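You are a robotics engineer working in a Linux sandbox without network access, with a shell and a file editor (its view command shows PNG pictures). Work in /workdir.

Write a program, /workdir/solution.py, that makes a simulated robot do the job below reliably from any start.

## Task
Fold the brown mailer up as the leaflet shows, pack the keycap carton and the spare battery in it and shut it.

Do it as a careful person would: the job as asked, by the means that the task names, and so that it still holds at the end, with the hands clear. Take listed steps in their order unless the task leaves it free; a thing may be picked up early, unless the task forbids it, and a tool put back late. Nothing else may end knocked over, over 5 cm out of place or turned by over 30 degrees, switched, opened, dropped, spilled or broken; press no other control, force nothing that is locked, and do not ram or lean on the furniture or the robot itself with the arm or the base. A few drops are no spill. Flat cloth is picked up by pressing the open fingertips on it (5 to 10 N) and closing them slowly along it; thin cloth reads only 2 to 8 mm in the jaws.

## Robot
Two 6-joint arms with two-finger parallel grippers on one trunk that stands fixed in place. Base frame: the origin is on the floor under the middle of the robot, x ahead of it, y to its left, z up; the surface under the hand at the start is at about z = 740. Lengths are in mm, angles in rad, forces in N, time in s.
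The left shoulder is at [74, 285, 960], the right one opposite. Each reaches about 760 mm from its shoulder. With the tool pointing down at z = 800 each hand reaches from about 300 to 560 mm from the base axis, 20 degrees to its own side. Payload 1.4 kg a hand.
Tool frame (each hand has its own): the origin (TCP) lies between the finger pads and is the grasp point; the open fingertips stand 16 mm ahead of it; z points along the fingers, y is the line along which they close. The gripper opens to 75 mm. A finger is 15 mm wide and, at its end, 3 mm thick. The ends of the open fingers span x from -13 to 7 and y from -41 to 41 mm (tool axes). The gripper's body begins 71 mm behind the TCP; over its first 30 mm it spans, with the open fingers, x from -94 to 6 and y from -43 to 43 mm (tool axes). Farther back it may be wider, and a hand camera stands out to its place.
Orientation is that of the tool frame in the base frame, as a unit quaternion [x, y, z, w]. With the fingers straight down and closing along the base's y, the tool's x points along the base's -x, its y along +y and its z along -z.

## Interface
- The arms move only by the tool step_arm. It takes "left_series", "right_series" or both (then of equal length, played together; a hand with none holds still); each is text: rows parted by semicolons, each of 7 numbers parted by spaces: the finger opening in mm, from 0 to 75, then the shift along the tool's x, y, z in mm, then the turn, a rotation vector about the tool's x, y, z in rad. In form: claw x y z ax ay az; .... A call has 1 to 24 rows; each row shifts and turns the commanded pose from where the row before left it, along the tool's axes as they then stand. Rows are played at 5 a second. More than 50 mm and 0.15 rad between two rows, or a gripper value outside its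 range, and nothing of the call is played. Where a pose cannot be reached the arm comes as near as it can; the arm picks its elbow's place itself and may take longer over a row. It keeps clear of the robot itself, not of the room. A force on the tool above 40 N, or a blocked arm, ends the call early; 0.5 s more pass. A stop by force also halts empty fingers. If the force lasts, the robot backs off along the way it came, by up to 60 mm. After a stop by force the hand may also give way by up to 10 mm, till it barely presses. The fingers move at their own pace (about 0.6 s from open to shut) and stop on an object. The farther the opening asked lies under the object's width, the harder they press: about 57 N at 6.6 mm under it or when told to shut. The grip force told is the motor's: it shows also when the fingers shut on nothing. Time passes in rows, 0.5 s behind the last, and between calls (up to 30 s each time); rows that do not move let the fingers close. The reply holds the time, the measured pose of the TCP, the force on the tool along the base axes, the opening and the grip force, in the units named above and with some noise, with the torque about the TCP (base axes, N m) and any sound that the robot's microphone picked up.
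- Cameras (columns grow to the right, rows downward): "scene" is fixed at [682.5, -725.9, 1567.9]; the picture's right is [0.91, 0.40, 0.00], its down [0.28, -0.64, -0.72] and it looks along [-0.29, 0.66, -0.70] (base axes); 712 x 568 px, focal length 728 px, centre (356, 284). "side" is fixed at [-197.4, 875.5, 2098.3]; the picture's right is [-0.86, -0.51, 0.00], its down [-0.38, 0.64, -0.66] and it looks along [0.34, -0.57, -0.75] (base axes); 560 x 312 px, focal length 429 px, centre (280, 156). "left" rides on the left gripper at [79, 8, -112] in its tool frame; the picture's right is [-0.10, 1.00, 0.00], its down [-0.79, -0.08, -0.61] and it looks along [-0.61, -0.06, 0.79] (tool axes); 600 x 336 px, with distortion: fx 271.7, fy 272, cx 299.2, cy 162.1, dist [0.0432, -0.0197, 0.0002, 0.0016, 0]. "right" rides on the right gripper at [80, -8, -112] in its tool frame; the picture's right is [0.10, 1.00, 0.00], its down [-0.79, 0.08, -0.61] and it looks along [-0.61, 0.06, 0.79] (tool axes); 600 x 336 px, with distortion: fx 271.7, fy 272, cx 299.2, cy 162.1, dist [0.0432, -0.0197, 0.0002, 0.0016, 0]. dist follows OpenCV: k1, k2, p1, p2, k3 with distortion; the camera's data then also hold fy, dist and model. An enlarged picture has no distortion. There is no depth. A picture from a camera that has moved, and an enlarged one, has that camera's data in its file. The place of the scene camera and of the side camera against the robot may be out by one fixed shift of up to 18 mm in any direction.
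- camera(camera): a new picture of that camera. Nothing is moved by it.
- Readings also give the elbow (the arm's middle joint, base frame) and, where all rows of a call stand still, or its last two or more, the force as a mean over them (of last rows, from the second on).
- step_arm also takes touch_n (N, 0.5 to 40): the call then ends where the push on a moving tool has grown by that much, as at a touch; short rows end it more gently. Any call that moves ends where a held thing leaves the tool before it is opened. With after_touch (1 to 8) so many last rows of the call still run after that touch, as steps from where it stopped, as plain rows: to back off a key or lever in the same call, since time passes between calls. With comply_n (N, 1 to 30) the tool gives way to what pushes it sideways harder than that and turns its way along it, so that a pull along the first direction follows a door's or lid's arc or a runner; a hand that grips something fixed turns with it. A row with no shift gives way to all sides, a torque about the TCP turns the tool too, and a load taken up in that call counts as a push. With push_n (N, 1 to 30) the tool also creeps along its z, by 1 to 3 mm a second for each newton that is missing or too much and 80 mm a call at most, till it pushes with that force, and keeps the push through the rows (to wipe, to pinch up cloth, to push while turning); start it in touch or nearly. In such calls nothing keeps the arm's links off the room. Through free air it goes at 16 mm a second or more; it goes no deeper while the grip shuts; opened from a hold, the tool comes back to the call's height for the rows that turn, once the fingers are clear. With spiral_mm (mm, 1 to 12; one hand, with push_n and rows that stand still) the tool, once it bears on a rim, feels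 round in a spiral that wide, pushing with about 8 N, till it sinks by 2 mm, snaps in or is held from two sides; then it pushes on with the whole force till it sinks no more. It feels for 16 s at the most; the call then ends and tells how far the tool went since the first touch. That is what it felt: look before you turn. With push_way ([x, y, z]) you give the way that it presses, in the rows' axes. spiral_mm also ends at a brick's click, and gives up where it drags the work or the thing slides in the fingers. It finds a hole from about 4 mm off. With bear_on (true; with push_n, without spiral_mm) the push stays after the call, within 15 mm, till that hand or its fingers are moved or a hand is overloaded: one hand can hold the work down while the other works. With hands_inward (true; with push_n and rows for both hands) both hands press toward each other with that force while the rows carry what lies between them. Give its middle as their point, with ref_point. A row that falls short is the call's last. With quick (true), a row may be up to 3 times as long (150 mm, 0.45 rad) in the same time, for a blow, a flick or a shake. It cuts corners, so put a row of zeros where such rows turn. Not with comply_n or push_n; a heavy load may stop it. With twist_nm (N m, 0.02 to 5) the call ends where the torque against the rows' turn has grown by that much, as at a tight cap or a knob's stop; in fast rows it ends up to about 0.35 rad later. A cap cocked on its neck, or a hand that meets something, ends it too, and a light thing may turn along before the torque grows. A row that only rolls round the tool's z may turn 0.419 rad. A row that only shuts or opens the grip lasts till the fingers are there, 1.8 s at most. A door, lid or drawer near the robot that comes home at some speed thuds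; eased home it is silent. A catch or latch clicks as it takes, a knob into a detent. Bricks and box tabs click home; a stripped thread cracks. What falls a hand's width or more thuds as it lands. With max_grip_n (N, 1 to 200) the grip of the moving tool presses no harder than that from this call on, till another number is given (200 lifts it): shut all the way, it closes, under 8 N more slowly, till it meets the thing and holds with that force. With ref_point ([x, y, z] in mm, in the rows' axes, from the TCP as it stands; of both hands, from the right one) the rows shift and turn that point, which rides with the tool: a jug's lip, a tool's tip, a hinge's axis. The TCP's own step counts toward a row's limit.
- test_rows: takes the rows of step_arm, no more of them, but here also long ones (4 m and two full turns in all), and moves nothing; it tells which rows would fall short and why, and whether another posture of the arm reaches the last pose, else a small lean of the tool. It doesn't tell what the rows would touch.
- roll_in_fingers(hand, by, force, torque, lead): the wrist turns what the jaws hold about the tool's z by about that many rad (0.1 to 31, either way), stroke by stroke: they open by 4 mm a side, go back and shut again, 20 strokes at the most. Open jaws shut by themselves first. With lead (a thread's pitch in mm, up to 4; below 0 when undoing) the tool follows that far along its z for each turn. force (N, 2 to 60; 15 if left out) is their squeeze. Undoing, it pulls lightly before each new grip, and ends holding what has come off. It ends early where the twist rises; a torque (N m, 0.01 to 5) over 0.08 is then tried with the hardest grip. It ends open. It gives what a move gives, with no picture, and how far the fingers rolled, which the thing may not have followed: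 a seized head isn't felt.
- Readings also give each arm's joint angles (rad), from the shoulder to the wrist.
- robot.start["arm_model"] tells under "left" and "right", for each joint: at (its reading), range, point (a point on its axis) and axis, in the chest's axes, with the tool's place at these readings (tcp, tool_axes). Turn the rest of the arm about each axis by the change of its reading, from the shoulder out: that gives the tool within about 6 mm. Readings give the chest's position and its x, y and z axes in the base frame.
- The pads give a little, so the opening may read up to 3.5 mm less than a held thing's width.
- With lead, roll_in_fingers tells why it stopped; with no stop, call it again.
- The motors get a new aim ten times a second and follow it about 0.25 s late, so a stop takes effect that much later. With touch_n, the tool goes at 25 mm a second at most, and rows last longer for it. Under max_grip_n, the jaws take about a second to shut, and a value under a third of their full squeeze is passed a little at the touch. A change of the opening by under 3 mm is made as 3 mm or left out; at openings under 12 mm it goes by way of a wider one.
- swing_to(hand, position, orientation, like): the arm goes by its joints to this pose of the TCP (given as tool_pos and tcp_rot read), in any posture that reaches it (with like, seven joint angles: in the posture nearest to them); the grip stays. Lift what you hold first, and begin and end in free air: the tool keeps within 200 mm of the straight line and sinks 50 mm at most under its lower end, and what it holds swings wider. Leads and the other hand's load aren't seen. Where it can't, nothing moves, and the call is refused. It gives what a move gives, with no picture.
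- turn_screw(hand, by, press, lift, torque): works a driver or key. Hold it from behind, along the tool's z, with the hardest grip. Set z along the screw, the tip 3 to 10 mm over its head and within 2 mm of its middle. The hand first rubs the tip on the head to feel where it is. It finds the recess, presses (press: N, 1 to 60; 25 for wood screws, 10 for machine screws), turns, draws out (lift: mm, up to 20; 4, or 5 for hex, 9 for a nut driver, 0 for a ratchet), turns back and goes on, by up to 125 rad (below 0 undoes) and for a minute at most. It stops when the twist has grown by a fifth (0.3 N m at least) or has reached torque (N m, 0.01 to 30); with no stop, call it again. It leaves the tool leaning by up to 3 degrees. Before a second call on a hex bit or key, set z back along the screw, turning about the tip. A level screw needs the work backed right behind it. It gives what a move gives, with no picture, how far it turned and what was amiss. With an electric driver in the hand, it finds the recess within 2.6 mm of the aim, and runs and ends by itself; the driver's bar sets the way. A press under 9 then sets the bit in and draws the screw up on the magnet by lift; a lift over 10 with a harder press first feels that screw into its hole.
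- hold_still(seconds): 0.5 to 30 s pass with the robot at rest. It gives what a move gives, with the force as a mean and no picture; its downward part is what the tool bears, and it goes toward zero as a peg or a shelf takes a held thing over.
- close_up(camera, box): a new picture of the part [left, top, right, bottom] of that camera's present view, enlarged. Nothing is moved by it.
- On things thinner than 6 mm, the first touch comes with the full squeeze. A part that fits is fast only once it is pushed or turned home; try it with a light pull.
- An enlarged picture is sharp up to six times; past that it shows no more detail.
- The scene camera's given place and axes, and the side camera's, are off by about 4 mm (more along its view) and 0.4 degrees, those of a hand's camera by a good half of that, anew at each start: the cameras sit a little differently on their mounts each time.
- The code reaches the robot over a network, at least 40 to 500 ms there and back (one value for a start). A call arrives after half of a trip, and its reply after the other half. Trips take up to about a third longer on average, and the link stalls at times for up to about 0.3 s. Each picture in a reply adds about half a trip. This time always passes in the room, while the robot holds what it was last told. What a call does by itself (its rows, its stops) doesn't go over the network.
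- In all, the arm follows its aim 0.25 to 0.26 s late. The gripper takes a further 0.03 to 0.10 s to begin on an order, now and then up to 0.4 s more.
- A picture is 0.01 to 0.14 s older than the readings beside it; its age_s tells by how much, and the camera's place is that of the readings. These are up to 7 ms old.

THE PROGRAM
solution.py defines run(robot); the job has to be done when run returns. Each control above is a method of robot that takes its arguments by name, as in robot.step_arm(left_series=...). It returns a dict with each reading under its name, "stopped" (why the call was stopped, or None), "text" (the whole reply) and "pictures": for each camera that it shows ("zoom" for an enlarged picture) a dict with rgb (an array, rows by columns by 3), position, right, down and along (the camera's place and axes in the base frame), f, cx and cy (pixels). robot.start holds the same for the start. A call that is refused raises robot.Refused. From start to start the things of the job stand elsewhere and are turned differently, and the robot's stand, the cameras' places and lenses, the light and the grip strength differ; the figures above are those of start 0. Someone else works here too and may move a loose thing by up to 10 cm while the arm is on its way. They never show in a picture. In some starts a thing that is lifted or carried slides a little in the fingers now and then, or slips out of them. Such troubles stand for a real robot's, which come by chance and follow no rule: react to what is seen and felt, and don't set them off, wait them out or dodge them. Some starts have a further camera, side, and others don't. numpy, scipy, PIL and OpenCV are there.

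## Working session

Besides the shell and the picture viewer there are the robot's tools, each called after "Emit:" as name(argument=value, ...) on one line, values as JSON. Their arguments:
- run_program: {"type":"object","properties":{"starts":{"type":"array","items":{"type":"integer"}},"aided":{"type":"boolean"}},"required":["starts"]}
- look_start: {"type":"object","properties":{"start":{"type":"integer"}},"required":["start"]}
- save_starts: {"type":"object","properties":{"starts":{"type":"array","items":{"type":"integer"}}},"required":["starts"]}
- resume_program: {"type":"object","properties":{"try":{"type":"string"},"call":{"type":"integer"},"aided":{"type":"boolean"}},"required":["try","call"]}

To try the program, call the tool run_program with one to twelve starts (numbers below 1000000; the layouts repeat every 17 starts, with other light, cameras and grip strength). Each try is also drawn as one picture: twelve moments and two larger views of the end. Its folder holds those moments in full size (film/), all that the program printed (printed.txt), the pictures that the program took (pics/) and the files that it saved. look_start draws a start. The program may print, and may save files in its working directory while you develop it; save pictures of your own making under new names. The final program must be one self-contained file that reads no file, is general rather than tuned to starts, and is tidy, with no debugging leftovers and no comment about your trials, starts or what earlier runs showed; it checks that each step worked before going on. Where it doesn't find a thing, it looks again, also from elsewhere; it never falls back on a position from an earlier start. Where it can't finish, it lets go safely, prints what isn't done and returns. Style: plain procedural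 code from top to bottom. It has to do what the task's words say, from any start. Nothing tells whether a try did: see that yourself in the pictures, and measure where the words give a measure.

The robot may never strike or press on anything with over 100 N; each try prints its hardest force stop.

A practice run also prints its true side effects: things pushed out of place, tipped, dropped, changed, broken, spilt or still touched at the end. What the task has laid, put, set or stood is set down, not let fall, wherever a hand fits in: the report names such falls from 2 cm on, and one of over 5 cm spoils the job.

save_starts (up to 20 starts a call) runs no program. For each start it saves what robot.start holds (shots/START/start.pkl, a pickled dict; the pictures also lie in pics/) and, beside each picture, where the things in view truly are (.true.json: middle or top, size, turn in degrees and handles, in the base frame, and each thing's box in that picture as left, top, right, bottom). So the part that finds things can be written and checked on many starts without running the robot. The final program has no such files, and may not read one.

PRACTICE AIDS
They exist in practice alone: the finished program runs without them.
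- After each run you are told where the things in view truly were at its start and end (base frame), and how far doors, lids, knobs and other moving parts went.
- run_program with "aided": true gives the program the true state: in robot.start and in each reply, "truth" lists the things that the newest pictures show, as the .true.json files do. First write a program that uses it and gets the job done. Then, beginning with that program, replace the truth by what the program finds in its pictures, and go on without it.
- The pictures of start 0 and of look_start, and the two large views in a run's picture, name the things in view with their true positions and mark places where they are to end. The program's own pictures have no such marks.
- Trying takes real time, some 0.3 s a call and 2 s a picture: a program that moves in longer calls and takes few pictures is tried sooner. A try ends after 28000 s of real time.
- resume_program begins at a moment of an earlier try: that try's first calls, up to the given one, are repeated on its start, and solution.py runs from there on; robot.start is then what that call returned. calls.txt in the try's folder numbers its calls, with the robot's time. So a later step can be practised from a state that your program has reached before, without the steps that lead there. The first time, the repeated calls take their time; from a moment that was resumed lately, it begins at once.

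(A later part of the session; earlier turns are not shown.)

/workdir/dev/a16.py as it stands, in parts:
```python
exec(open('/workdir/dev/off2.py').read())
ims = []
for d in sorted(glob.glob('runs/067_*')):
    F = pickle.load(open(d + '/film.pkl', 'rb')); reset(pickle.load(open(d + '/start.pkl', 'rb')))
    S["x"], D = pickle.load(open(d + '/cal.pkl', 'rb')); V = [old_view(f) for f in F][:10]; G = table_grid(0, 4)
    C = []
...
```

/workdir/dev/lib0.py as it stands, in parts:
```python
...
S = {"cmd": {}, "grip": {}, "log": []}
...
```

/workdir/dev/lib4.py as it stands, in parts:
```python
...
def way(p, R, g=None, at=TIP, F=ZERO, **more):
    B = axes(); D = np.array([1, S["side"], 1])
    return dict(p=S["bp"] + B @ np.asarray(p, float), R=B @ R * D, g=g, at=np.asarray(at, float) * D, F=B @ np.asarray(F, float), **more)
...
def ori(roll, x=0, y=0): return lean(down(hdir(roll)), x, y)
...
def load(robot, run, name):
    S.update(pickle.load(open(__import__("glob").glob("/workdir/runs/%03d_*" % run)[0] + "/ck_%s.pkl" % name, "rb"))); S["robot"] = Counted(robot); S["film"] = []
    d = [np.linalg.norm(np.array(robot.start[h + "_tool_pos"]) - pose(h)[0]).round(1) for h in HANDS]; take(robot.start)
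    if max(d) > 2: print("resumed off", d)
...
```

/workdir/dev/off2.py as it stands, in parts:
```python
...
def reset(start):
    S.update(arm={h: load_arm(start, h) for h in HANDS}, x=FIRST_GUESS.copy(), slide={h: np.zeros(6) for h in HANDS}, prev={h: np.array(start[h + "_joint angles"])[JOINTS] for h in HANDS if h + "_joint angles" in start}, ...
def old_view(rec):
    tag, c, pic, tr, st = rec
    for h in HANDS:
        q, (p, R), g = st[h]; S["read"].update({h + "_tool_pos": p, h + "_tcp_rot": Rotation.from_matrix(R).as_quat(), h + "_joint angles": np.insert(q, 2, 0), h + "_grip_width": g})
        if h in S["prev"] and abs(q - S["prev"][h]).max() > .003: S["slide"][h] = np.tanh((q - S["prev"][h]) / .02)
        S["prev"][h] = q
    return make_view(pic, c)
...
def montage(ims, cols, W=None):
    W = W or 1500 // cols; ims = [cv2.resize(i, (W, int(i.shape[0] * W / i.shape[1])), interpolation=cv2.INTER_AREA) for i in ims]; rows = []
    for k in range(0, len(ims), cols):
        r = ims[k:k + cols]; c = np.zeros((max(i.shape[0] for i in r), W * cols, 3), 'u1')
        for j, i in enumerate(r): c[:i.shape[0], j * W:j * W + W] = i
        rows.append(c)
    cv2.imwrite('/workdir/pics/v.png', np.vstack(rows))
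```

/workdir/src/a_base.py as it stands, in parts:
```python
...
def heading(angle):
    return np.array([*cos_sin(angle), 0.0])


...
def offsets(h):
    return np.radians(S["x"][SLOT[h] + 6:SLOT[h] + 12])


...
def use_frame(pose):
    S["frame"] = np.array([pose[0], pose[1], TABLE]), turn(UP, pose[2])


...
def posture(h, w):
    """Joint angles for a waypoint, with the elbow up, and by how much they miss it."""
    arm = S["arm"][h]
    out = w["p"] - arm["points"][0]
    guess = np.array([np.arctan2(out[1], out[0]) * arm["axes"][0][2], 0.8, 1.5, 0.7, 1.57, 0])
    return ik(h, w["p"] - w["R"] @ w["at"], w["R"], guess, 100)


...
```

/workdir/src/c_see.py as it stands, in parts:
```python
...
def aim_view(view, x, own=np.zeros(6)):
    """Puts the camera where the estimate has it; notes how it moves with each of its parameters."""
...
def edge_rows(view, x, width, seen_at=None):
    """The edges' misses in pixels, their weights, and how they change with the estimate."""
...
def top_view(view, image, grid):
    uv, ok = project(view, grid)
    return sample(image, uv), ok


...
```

```bash
cd /workdir && tail -n 12 dev/e22.py; cat dev/e23.py dev/e18.py dev/e15.py dev/e16.py; cat runs/066*/printed.txt | cut -c1-200; cat runs/058*/printed.txt | cut -c1-200 | head -40
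```

```text
def seq():
    def T(y, z, ly, g=0, f=0, lx=0, **k): return way([85, y, z], ori(-90, lx, ly), g, TIP, [0, 0, -f], **k)
    def Pm(z, f, g=9, **k): return way([85, -33, z], ori(-90, 0, -50), g, np.array([6, 0, -71.]), [0, 0, -f], **k)
    def rd(tag, c=("work",)): truth(tag, c, upd=False); print("   w", S["r"][hand("work") + "_grip_width"], S["r"][hand("work") + "_gripper_force"], [round(S["ang"][k], 1) for k in ("outerR", "topR", "innerR")])
    move(work=[T(4, 19, -25, 9, n=5)]); rd("cage")
    move(work=[T(20, 22, -38, 9, mm=6), T(38, 24, -50, 9, mm=6)]); rd("leant", ("work", "scene"))
    for z, f in ((72, 2), (66, 6), (65, 12), (64, 18), (64, 24)):
        move(work=[Pm(z, f, n=5)]); rd("f%d" % f, ("work", "scene") if f == 12 else ("work",))
        if S["ang"]["topR"] > 84: break
    move(work=[Pm(66, 0, n=6), Pm(66, 0, 30, n=3), T(20, 60, -40, 30), T(0, 100, -25, 30)]); rd("up")
def main(robot):
    load(robot, 52, 199); seq()
def seq():
    h0, h1, h2 = hold(PH, RH, 16, 90)
    flap_up(); roll_in()
    move(hold=h2 + [h0, way([-170, -10, 100], ori(180, -25, -8), 0)], work=[way([170, -10, 100], ori(0, 25, -8), 0)]); truth("sides", ("left", "right", "scene"))
def main(robot):
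    load(robot, 57, 217); seq()
def main(robot):
    begin2(Counted(robot), OFF0); set_box([358.5, -97.5], -88.6)
    drag(np.array([338, -60]), -95)
    front_wall(); back_wall()
def run(robot):
    begin2(Counted(robot), OFF0); set_box([358.5, -97.5], -88.6)
    front_lift(); back_wall(); truth("back rest", upd=True)
def run(robot):
    begin2(Counted(robot), OFF0)
    import re
    set_box([330, 200], -90); jmove(left=way([-200, 0, 100], down(-X_), 0), right=way([350, 0, 100], down(X_), 56))
    first = True
    for y in (-140, -45, 30):
        for l in ((0, -4), (30, -4), (35, -15)):
            out = []
            for x in (260, 240, 220, 200, 185, 170):
                set_box([x, y], -90); R = lean(down(X_), *l); t = can("right", way([0, 0, 0], R, 56, face(R, -Y_, 28)))
                if first: print(t); first = False
                m = re.findall(r"short by ([\d.]+)", t); out.append("%d:%s" % (x, m[-1] if m else "ok"))
            print(y, l, " ".join(out))
    print(t)
[behind wing t=494 #286] box [0 0 0] +0  | H -10 -10 18 (1 -0 -18 |21|) W 135 107 84 (-0.2 0.2 -0.0)
[wing 18 t=496 #289] box [0 0 0] +0 back=91 lid=-15 wingR=26 | H -5 -8 21 (4 2 -18 |18|) W 124 71 91 (-2.1 -1.0 1.1)
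[wing 35 t=498 #291] box [0 0 0] +0 wingR=44 | H -4 -8 21 (4 1 -18 |16|) W 117 61 97 (-1.0 -1.5 1.6)
[wing 55 t=499 #293] box [0 0 0] +0 wingR=53 | H -5 -9 20 (4 1 -18 |17|) W 111 58 102 (-2.7 -0.5 1.3)
[wing 90 t=501 #295] box [0 0 0] +0 lid=-19 wingR=97 | H -5 -10 20 (3 -1 -17 |21|) W 80 54 112 (-1.6 -0.1 -0.2)
[wing 120 t=502 #297] box [0 0 0] +0 lid=-23 wingR=122 | H -5 -10 20 (3 -1 -17 |20|) W 57 58 118 (-1.3 0.9 -0.3)
[wing peak t=505 #300] box [0 0 0] +0 lid=-20 wingR=154 | H -7 -8 19 (2 -0 -17 |21|) W 27 68 116 (-1.5 0.1 -0.2)
[wing rest t=513 #305] box [0 0 0] +0 wingR=88 | H -9 -8 18 (0 -1 -16 |20|) W 174 63 149 (0.0 -0.3 0.5)
[behind wing t=524 #309] box [0 0 0] +0  | H -11 -14 19 (1 1 -20 |22|) W 132 107 83 (1.0 -0.5 0.4)
[wing 18 t=526 #312] box [0 0 0] +0 wingL=27 | H -5 -12 23 (4 3 -20 |16|) W 123 70 88 (-1.2 -1.5 1.7)
[wing 35 t=528 #314] box [0 0 0] +0 wingL=42 | H -5 -12 23 (4 3 -20 |16|) W 117 62 93 (-0.6 -1.7 2.3)
[wing 55 t=530 #316] box [0 0 0] +0 wingL=56 | H -5 -12 22 (4 2 -20 |16|) W 109 58 98 (-0.7 -1.7 2.8)
[wing 90 t=532 #318] box [0 0 0] +0 wingL=103 | H -5 -13 22 (4 1 -20 |22|) W 77 55 111 (-0.4 -0.1 0.9)
[wing 120 t=534 #320] box [0 0 0] +0 wingL=127 lid=-23 | H -5 -13 21 (4 1 -20 |19|) W 55 60 116 (-0.4 0.6 0.1)
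[wing peak t=536 #323] box [0 0 0] +0 wingL=151 lid=-22 | H -7 -12 21 (2 1 -19 |22|) W 24 70 115 (-0.8 0.4 0.5)
[wing rest t=544 #328] box [0 0 0] +0 wingL=86 | H -8 -11 20 (1 1 -19 |21|) W 172 67 148 (1.2 -1.0 1.1)
[round tuck t=552 #332] box [0 0 0] +0  | H -26 98 195 (-0 -0 0 |10|) W 201 -3 199 (-0.4 0.4 -0.4)
[pinched t=555 #334] box [0 2 0] +0 lid=-19 tuck=7 | H -24 98 194 (-1 -0 0 |2|) W 201 -2 200 (-0.4 0.4 -0.5)
width 2.1
[tuck peak t=559 #336] box [0 1 0] +0 lid=-23 tuck=98 | H -26 61 166 (-1 -3 -6 |8|) W 201 -2 200 (-0.5 0.4 -0.6)
[over tuck t=562 #339] box [0 1 0] +0  | H -26 61 166 (-1 -2 -7 |8|) W 25 85 177 (-0.8 0.3 -0.2)
[taken t=564 #341] box [0 1 0] +0  | H -26 62 168 (-1 -2 -2 |3|) W 27 83 161 (-0.2 -0.5 -3.6)
[left out t=567 #344] box [0 1 0] +0 lid=-14 tuck=92 | H -57 8 202 (-2 -3 0 |3|) W 27 83 161 (-0.1 -0.5 -3.6)
[116 t=568 #347] box [0 1 0] +0 lid=-10 tuck=105 | H -57 8 202 (-2 -3 0 |3|) W 28 75 155 (-1.2 0.3 -5.1)
[down t=572 #350] box [0 1 0] +0 lid=11 | H -200 -10 117 (-1 -1 2 |3|) W 19 14 155 (-0.2 0.1 -4.3)
[down t=574 #352] box [0 1 0] +0 lid=25 tuck=101 | H -200 -10 117 (-1 -1 2 |4|) W 20 -11 141 (-0.4 1.1 -3.8)
[down t=575 #354] box [0 1 0] +0 lid=36 | H -200 -9 118 (-1 -1 2 |4|) W 19 -29 123 (0.1 0.8 -4.3)
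[down t=577 #356] box [0 2 0] +1 wingL=88 lid=49 tuck=103 | H -201 -9 118 (-1 -1 1 |4|) W 20 -38 101 (-0.2 0.8 -4.5)
[down t=578 #358] box [0 2 0] +1 lid=60 tuck=108 | H -201 -9 118 (-0 -1 1 |4|) W 20 -41 81 (0.9 0.9 -3.3)
[down t=580 #360] box [0 3 0] +1 lid=65 tuck=106 | H -201 -9 118 (-0 -1 1 |3|) W 20 -44 70 (0.3 0.6 -3.9)
[shut t=582 #362] box [ 0 -5  0] +0 front=90 lid=68 tuck=104 | H -201 -9 118 (-0 -1 1 |4|) W 15 18 74 (0.1 -1.9 -5.0)
[shut t=583 #364] box [ 0 -5  0] +0 lid=71 tuck=103 | H -201 -9 118 (-0 -0 1 |4|) W 15 16 74 (0.0 -1.8 -4.3)
[shut t=585 #366] box [  1 -13   0] -2 lid=89 tuck=91 | H -201 -9 118 (-0 -0 1 |2|) W 18 -5 64 (-0.2 -1.2 -5.2)
[shut t=586 #368] box [  2 -14   0] -2 lid=91 tuck=88 | H -201 -8 118 (-0 -0 1 |3|) W 21 -9 60 (-0.2 -1.3 -8.2)
[free t=595 #372] box [  2 -14   0] -2  | H -203 -1 118 (-0 -0 1 |3|) W 8 -34 144 (0.4 -0.2 0.3)
[end t=606 #376] box [0 0 0] +0  | H -203 -1 118 (-0 -0 0 |2|) W 7 -33 145 (0.4 -0.1 0.3)
table -1.3086796556428908
[touch t=393 #221] box [0 0 0] +0  | H -29 -5 5 (4 1 -18 |21|) W 215 -8 -0 (-5.8 0.3 -2.8)
[rocked t=395 #223] box [0 0 0] +0 outerL=2 | H -29 -5 5 (4 1 -18 |22|) W 214 -8 -1 (-6.1 0.6 -4.5)
[yawed t=397 #225] box [0 0 0] +0  | H -29 -5 5 (4 1 -18 |23|) W 212 -8 -1 (-5.9 0.6 -3.3)
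[flap 30 t=400 #227] box [0 0 0] +0 innerL=13 outerL=18 topL=14 | H -29 -5 5 (4 1 -18 |22|) W 194 -7 57 (-2.6 -0.3 1.1)
[flap 55 t=402 #229] box [0 0 0] +0 innerL=11 outerL=44 | H -29 -5 5 (4 1 -18 |22|) W 127 1 101 (-1.8 0.0 0.2)
[flap 85 t=404 #231] box [0 0 0] +0 innerL=6 outerL=82 topL=8 | H -32 -4 5 (2 1 -19 |21|) W 65 5 120 (-1.0 -0.4 1.2)
[flap rest t=408 #235] box [0 0 0] +0 innerL=1 topL=2 | H -31 -4 5 (2 1 -19 |21|) W 213 -1 128 (1.4 -0.9 3.0)
[outer 90 t=413 #238] box [0 0 0] +0 innerL=4 outerL=91 topL=6 | H -31 -4 5 (2 1 -19 |21|) W 83 6 108 (0.7 -0.9 3.5)
[roll 45 t=415 #240] box [0 0 0] +0 innerL=14 topL=41 | H -31 -5 5 (2 1 -19 |21|) W 67 5 92 (-0.4 -0.2 -0.8)
[roll 90 t=417 #242] box [0 0 0] +0 outerL=84 topL=92 | H -31 -5 5 (2 1 -19 |21|) W 72 3 52 (1.1 -1.0 0.2)
[roll 120 t=418 #244] box [0 0 0] +0 front=91 bearL=101 fearL=115 innerL=36 outerL=91 topL=79 | H -31 -4 5 (2 1 -19 |21|) W 65 3 43 (-2.0 1.5 -6.5)
[roll 150 t=420 #246] box [0 0 0] +0 bearL=94 fearL=96 innerL=54 topL=96 | H -31 -5 4 (2 1 -19 |22|) W 73 6 24 (-3.4 0.6 -3.4)
[pinched t=423 #248] box [0 0 0] +0 back=88 bearL=89 fearL=89 innerL=74 outerL=89 topL=90 | H -31 -5 4 (2 1 -19 |22|) W 81 7 23 (0.9 1.2 -3.1)
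width 19.7
  #249 TEXT heard: click, click
  #249 TEXT stopped in row 13 (left hand): the held thing left the tool; the commanded pose is now the measured one
STOP stopped in row 13 (left hand): the held thing left the tool; the commanded pose is now the measured one []
[halt t=427 #252] box [1 4 0] -2 innerL=100 outerL=90 topL=80 | H -28 -4 7 (3 1 -20 |4|) W 88 14 17 (-0.5 8.8 -21.9)
```

View /workdir/runs/066_start0/film.png

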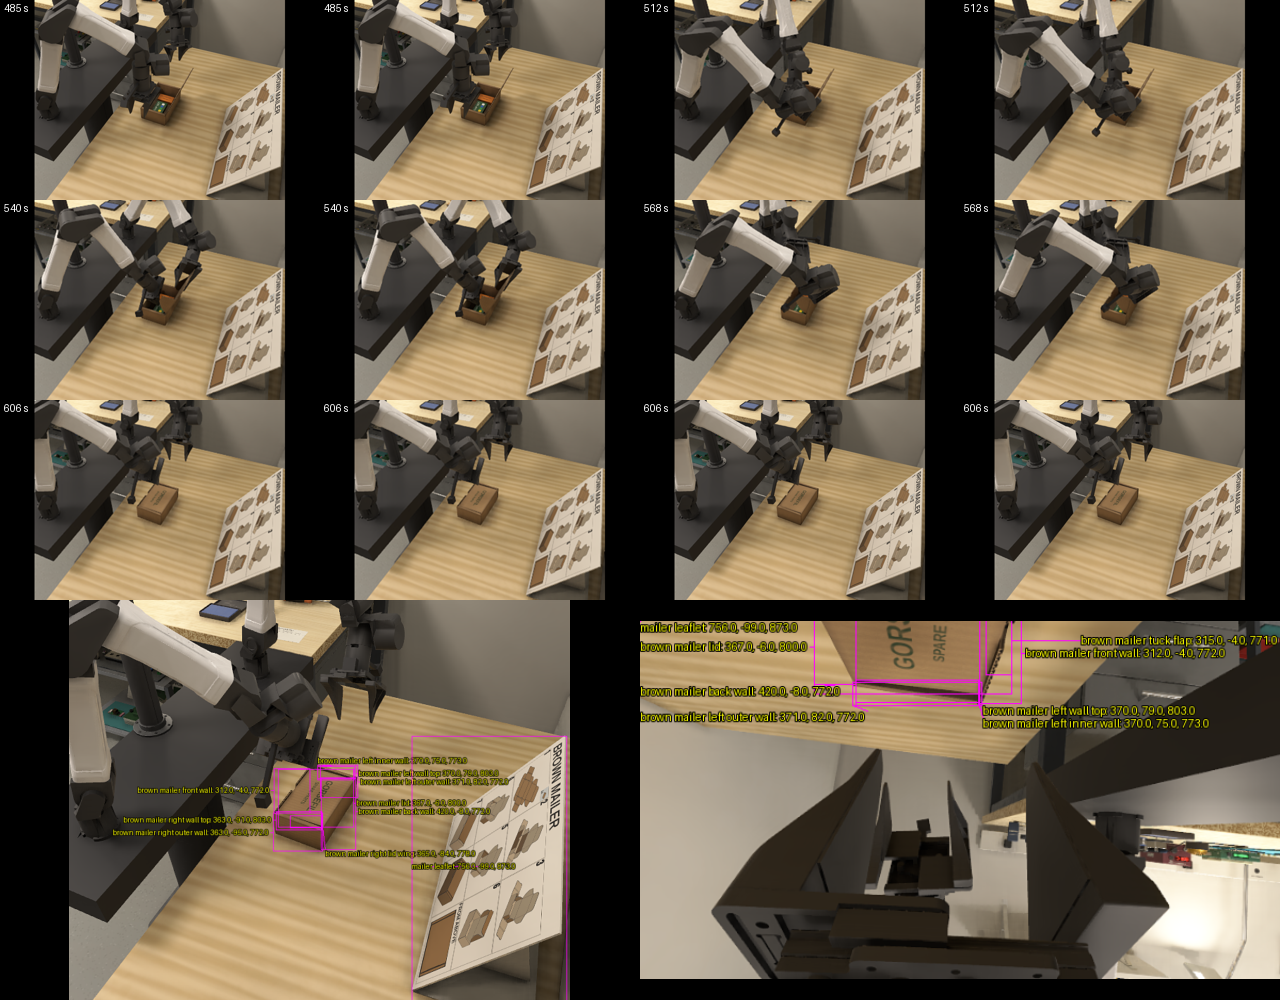

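```bash
cd /workdir && cat > dev/a17.py <<'E'
exec(open('/workdir/dev/off2.py').read())
import itertools
d = 'runs/067_start0'; F = pickle.load(open(d + '/film.pkl', 'rb')); reset(pickle.load(open(d + '/start.pkl', 'rb')))
S["x"], D = pickle.load(open(d + '/cal.pkl', 'rb')); V = [old_view(f) for f in F]
L, Rr = [v for v in V if v["camera"] == "left"][2], [v for v in V if v["camera"] == "right"][2]
dark = L["dark"] & Rr["dark"]; L["dark"] = Rr["dark"] = dark
cv2.imwrite('pics/v.png', np.vstack([dark[..., None] * np.uint8([255] * 3), L["rgb"][..., ::-1]]))
both = lambda **k: {e + n.replace("_", " "): v for n, v in k.items() for e in ("left ", "right ")}
W = dict(front=83, back=83, lid=-18); E = both(front_ear=86, back_ear=86); O = both(outer=90, top=90, inner=90)
states = [({}, ["floor"]), (W, ["front", "back", "lid", "floor"]), ({**W, **E}, ["right front ear", "right back ear"]), ({**W, **E, **both(outer=37)}, ["right outer"]),
          ({**W, **E, **O}, ["floor", "right top", "right inner"]), ({**W, **E, **O, **both(wing=87)}, ["right wing", "lid"])]
use_frame((378, 0, -90)); out = []
for X, Y, z, roll, lx, ly in itertools.product((110, 140, 170), (-50, -15), (145, 180), (0, -30, -60), (0, 12, 24), (-15, 0)):
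    ok = True
    for side, v in ((1, Rr), (-1, L)):
        S["side"] = side; q, miss = posture(v["camera"], way([X, Y, z], ori(roll, lx, ly))); v["q"] = q - offsets(v["camera"]); ok &= miss < 1; aim_view(v, S["x"])
    if not ok: continue
    sc = []
    for ang, names in states:
        x = S["x"].copy(); x[BOX:] = 0; x[BOX:BOX + 3] = 378, 0, -90
        for n, a in ang.items(): x[CREASE[n]] = a
        J = np.vstack([edge_rows(v, x, 2, x[BOX:BOX + 3])[0] for v in (L, Rr)])[:, BOX:]
        sd = np.sqrt(np.diag(np.linalg.inv(J.T @ J / 4 + np.eye(J.shape[1]) / 100)))
        sc += [sd[:3].max() if n == "floor" else sd[CREASE[n] - BOX] for n in names]
    out.append((np.log(sc).sum(), (X, Y, z, roll, lx, ly), np.array(sc)))
np.set_printoptions(precision=2)
for o in sorted(out, key=lambda o: o[0])[:14]: print("%.1f" % o[0], *o[1:])
E
time python3 dev/a17.py
```

```text
-9.5 (110, -50, 145, -30, 24, 0) [0.16 0.19 0.34 0.64 0.15 0.66 0.5  0.65 0.13 3.26 3.03 0.51 0.57]
-9.1 (110, -15, 145, -30, 12, -15) [0.16 0.2  0.36 0.71 0.18 0.59 0.48 0.77 0.13 3.07 2.82 0.49 0.66]
-9.0 (110, -50, 145, -30, 24, -15) [0.17 0.19 0.41 0.78 0.17 0.62 0.47 0.63 0.14 2.93 2.68 0.53 0.65]
-8.8 (110, -15, 145, -30, 0, -15) [0.16 0.17 0.37 0.76 0.15 0.57 0.47 0.89 0.13 3.65 3.33 0.43 0.73]
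-8.7 (110, -50, 145, -30, 12, -15) [0.17 0.18 0.39 0.81 0.16 0.61 0.48 0.69 0.13 3.53 3.22 0.48 0.73]
-8.6 (110, -15, 145, 0, 12, 0) [0.2  0.25 0.28 0.41 0.19 0.62 0.56 1.22 0.16 3.52 3.25 0.48 0.44]
-8.6 (110, -15, 145, -30, 24, -15) [0.21 0.21 0.39 0.72 0.2  0.66 0.49 0.71 0.15 2.63 2.44 0.56 0.58]
-8.6 (110, -15, 145, 0, 0, 0) [0.15 0.24 0.26 0.42 0.18 0.61 0.57 1.18 0.18 4.37 4.1  0.4  0.52]
-8.5 (110, -50, 145, 0, 0, 0) [0.16 0.29 0.28 0.49 0.19 0.66 0.47 1.04 0.18 3.79 3.51 0.36 0.58]
-8.5 (110, -15, 145, -30, 24, 0) [0.16 0.24 0.36 0.6  0.22 0.63 0.54 0.75 0.17 2.93 2.73 0.57 0.56]
-8.4 (110, -15, 145, -30, 12, 0) [0.16 0.22 0.35 0.6  0.2  0.62 0.54 0.91 0.17 3.47 3.19 0.48 0.6 ]
-8.4 (110, -15, 145, -60, 24, -15) [0.19 0.18 0.37 1.08 0.16 0.58 0.44 0.64 0.16 2.68 2.48 0.7  0.86]
-8.3 (140, -50, 145, 0, 12, 0) [0.17 0.31 0.29 0.47 0.19 0.77 0.58 0.82 0.17 3.3  3.03 0.5  0.51]
-8.3 (140, -15, 145, 0, 12, 0) [0.17 0.25 0.27 0.41 0.18 0.74 0.69 0.87 0.18 3.71 3.49 0.63 0.47]
real	0m9.027s
user	0m8.956s
sys	0m0.110s
```

```bash
cd /workdir && cat > dev/a18.py <<'E'
exec(open('/workdir/dev/off2.py').read())
np.set_printoptions(precision=2)
rows = []
for d in sorted(glob.glob('runs/067_*')):
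    F = pickle.load(open(d + '/film.pkl', 'rb')); reset(pickle.load(open(d + '/start.pkl', 'rb')))
    S["x"], D = pickle.load(open(d + '/cal.pkl', 'rb')); V = [old_view(f) for f in F]
    T = {t["name"]: t for f in F for t in f[3]}; off = S["x"][BOX:BOX + 2] - T["brown mailer"]["centre"][:2]; row = []; txt = d[-2:]
    for n in ("spare battery", "keycap carton"):
        t = T[n]; c = np.r_[t["centre"][:2] + off, TABLE + t["size"][2]]; u, v = np.meshgrid(np.arange(-80, 80), np.arange(-55, 55)); G = c + u[..., None] * heading(t["yaw"]) + v[..., None] * heading(t["yaw"] + 90)
        inside = (abs(u) < t["size"][0] / 2 - 6) & (abs(v) < t["size"][1] / 2 - 6); ring = (abs(u) > t["size"][0] / 2 + 22) | (abs(v) > t["size"][1] / 2 + 22); ims = []; st = []
        for w in V:
            w["dark"] = w["dark"] & False; col, ok = top_view(w, w["colour"], G)
            if ok[inside].all():
                ims.append(top_view(w, w["rgb"], G)[0][..., ::-1] * ok[..., None]); st.append(np.median(col[inside], 0) - np.median(col[ring & ok], 0))
        txt += " | %d %s %s" % (len(ims), np.median(st, 0), np.array(st)[:, 1]); row += (ims + [np.zeros((110, 160, 3), 'u1')] * 5)[:5]
    print(txt); rows.append(np.hstack(row))
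cv2.imwrite('pics/v.png', np.vstack(rows))
E
python3 dev/a18.py
```

```text
t0 | 12 [-0.38  2.18  1.43] [ 2.09 -0.11  2.31  2.07  2.3   0.03  2.31  2.16  2.24  0.05  2.2   2.39] | 8 [-0.56 -1.72  0.08] [-1.96 -2.25 -2.46 -0.07 -2.24 -1.49 -0.05 -1.28]
t1 | 11 [-0.31  2.21  1.35] [ 2.21 -0.12  2.22  2.15 -0.02  2.3   1.87  2.34  2.06  2.32  2.35] | 7 [-0.29 -0.83 -0.02] [-0.   -2.09  0.02 -1.52 -1.34  0.01 -0.83]
10 | 7 [-0.26  0.22  0.08] [ 0.07  2.37 -0.   -0.08  1.88  0.22  2.03] | 15 [-0.58 -1.77  0.21] [-1.85 -1.77 -1.08 -2.09 -1.69 -2.19  0.01 -2.16 -2.17 -1.17 -1.64 -0.11 -1.7  -2.63 -2.13]
12 | 11 [-0.31  2.08  1.07] [-0.03  2.12 -0.09  2.35  2.38 -0.09  2.12  2.29  1.93  2.08  0.05] | 9 [-0.42 -1.48 -0.02] [-0.08 -1.83 -1.78 -1.88 -0.43 -1.77 -1.48 -0.89 -0.85]
13 | 12 [-0.3   2.08  1.17] [ 2.04 -0.06  2.36  2.12  2.23  2.41 -0.03 -0.01  2.26  1.04  2.27 -0.1 ] | 9 [-0.5  -1.64 -0.13] [-0.07 -1.7  -2.23 -2.05 -0.25 -1.71 -1.64 -1.02 -1.27]
14 | 11 [-0.35  2.07  1.2 ] [ 2.    0.03  2.07  2.13  2.29 -0.09  2.07  2.27  0.03  2.17  2.42] | 7 [-0.4  -1.19 -0.09] [-1.79 -1.95 -0.2  -1.8  -1.19 -0.65 -0.91]
15 | 12 [-0.35  2.24  1.57] [ 2.19 -0.1   2.2   2.29  2.33  2.36 -0.1   2.32  2.34  2.17  2.27 -0.39] | 9 [-0.36 -1.28  0.11] [-0.   -0.15 -2.43 -2.58  0.02 -1.63 -1.53 -0.01 -1.28]
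t2 | 13 [-0.33  2.14  1.99] [ 2.02  2.23  2.04  2.12  2.16  2.22  2.2   1.86  2.27  2.08  2.14  2.22 -0.36] | 9 [-0.54 -1.33  0.01] [-0.12 -2.63 -1.96 -2.04 -0.03 -0.55 -1.56 -0.89 -1.33]
t4 | 10 [-0.36  2.28  1.6 ] [ 0.12  2.3   2.31  2.41  0.01  2.31  2.26 -0.07  2.24  2.45] | 9 [-0.58 -1.71  0.11] [ 0.12 -2.31 -2.06 -2.02 -0.06 -2.34 -1.71 -1.08 -1.38]
t5 | 13 [-0.4   2.26  1.9 ] [ 2.16 -0.29  2.37  0.02  2.33  2.35  2.36  2.39  2.34  2.2   2.26 -0.01 -0.01] | 8 [-0.39 -1.24  0.14] [-0.99 -1.99 -2.03 -0.7  -0.99 -1.87 -1.32 -1.15]
t7 | 9 [-0.34  2.24  1.71] [-0.02  2.42  2.31  2.39 -0.02  2.38  2.24  0.69  2.1 ] | 11 [-0.49 -1.25 -0.03] [ 0.07 -1.12 -1.84 -1.35 -2.12  0.   -2.06 -1.98 -1.04 -1.25 -0.16]
t9 | 11 [-0.35  2.03  1.18] [ 2.33 -0.02  0.09  0.02  2.42  2.3   2.29  2.4   2.03 -0.05  0.  ] | 9 [-0.53 -1.56  0.1 ] [ 0.04 -2.19 -2.06 -2.1   0.01 -2.19 -1.56 -0.58 -1.39]
```

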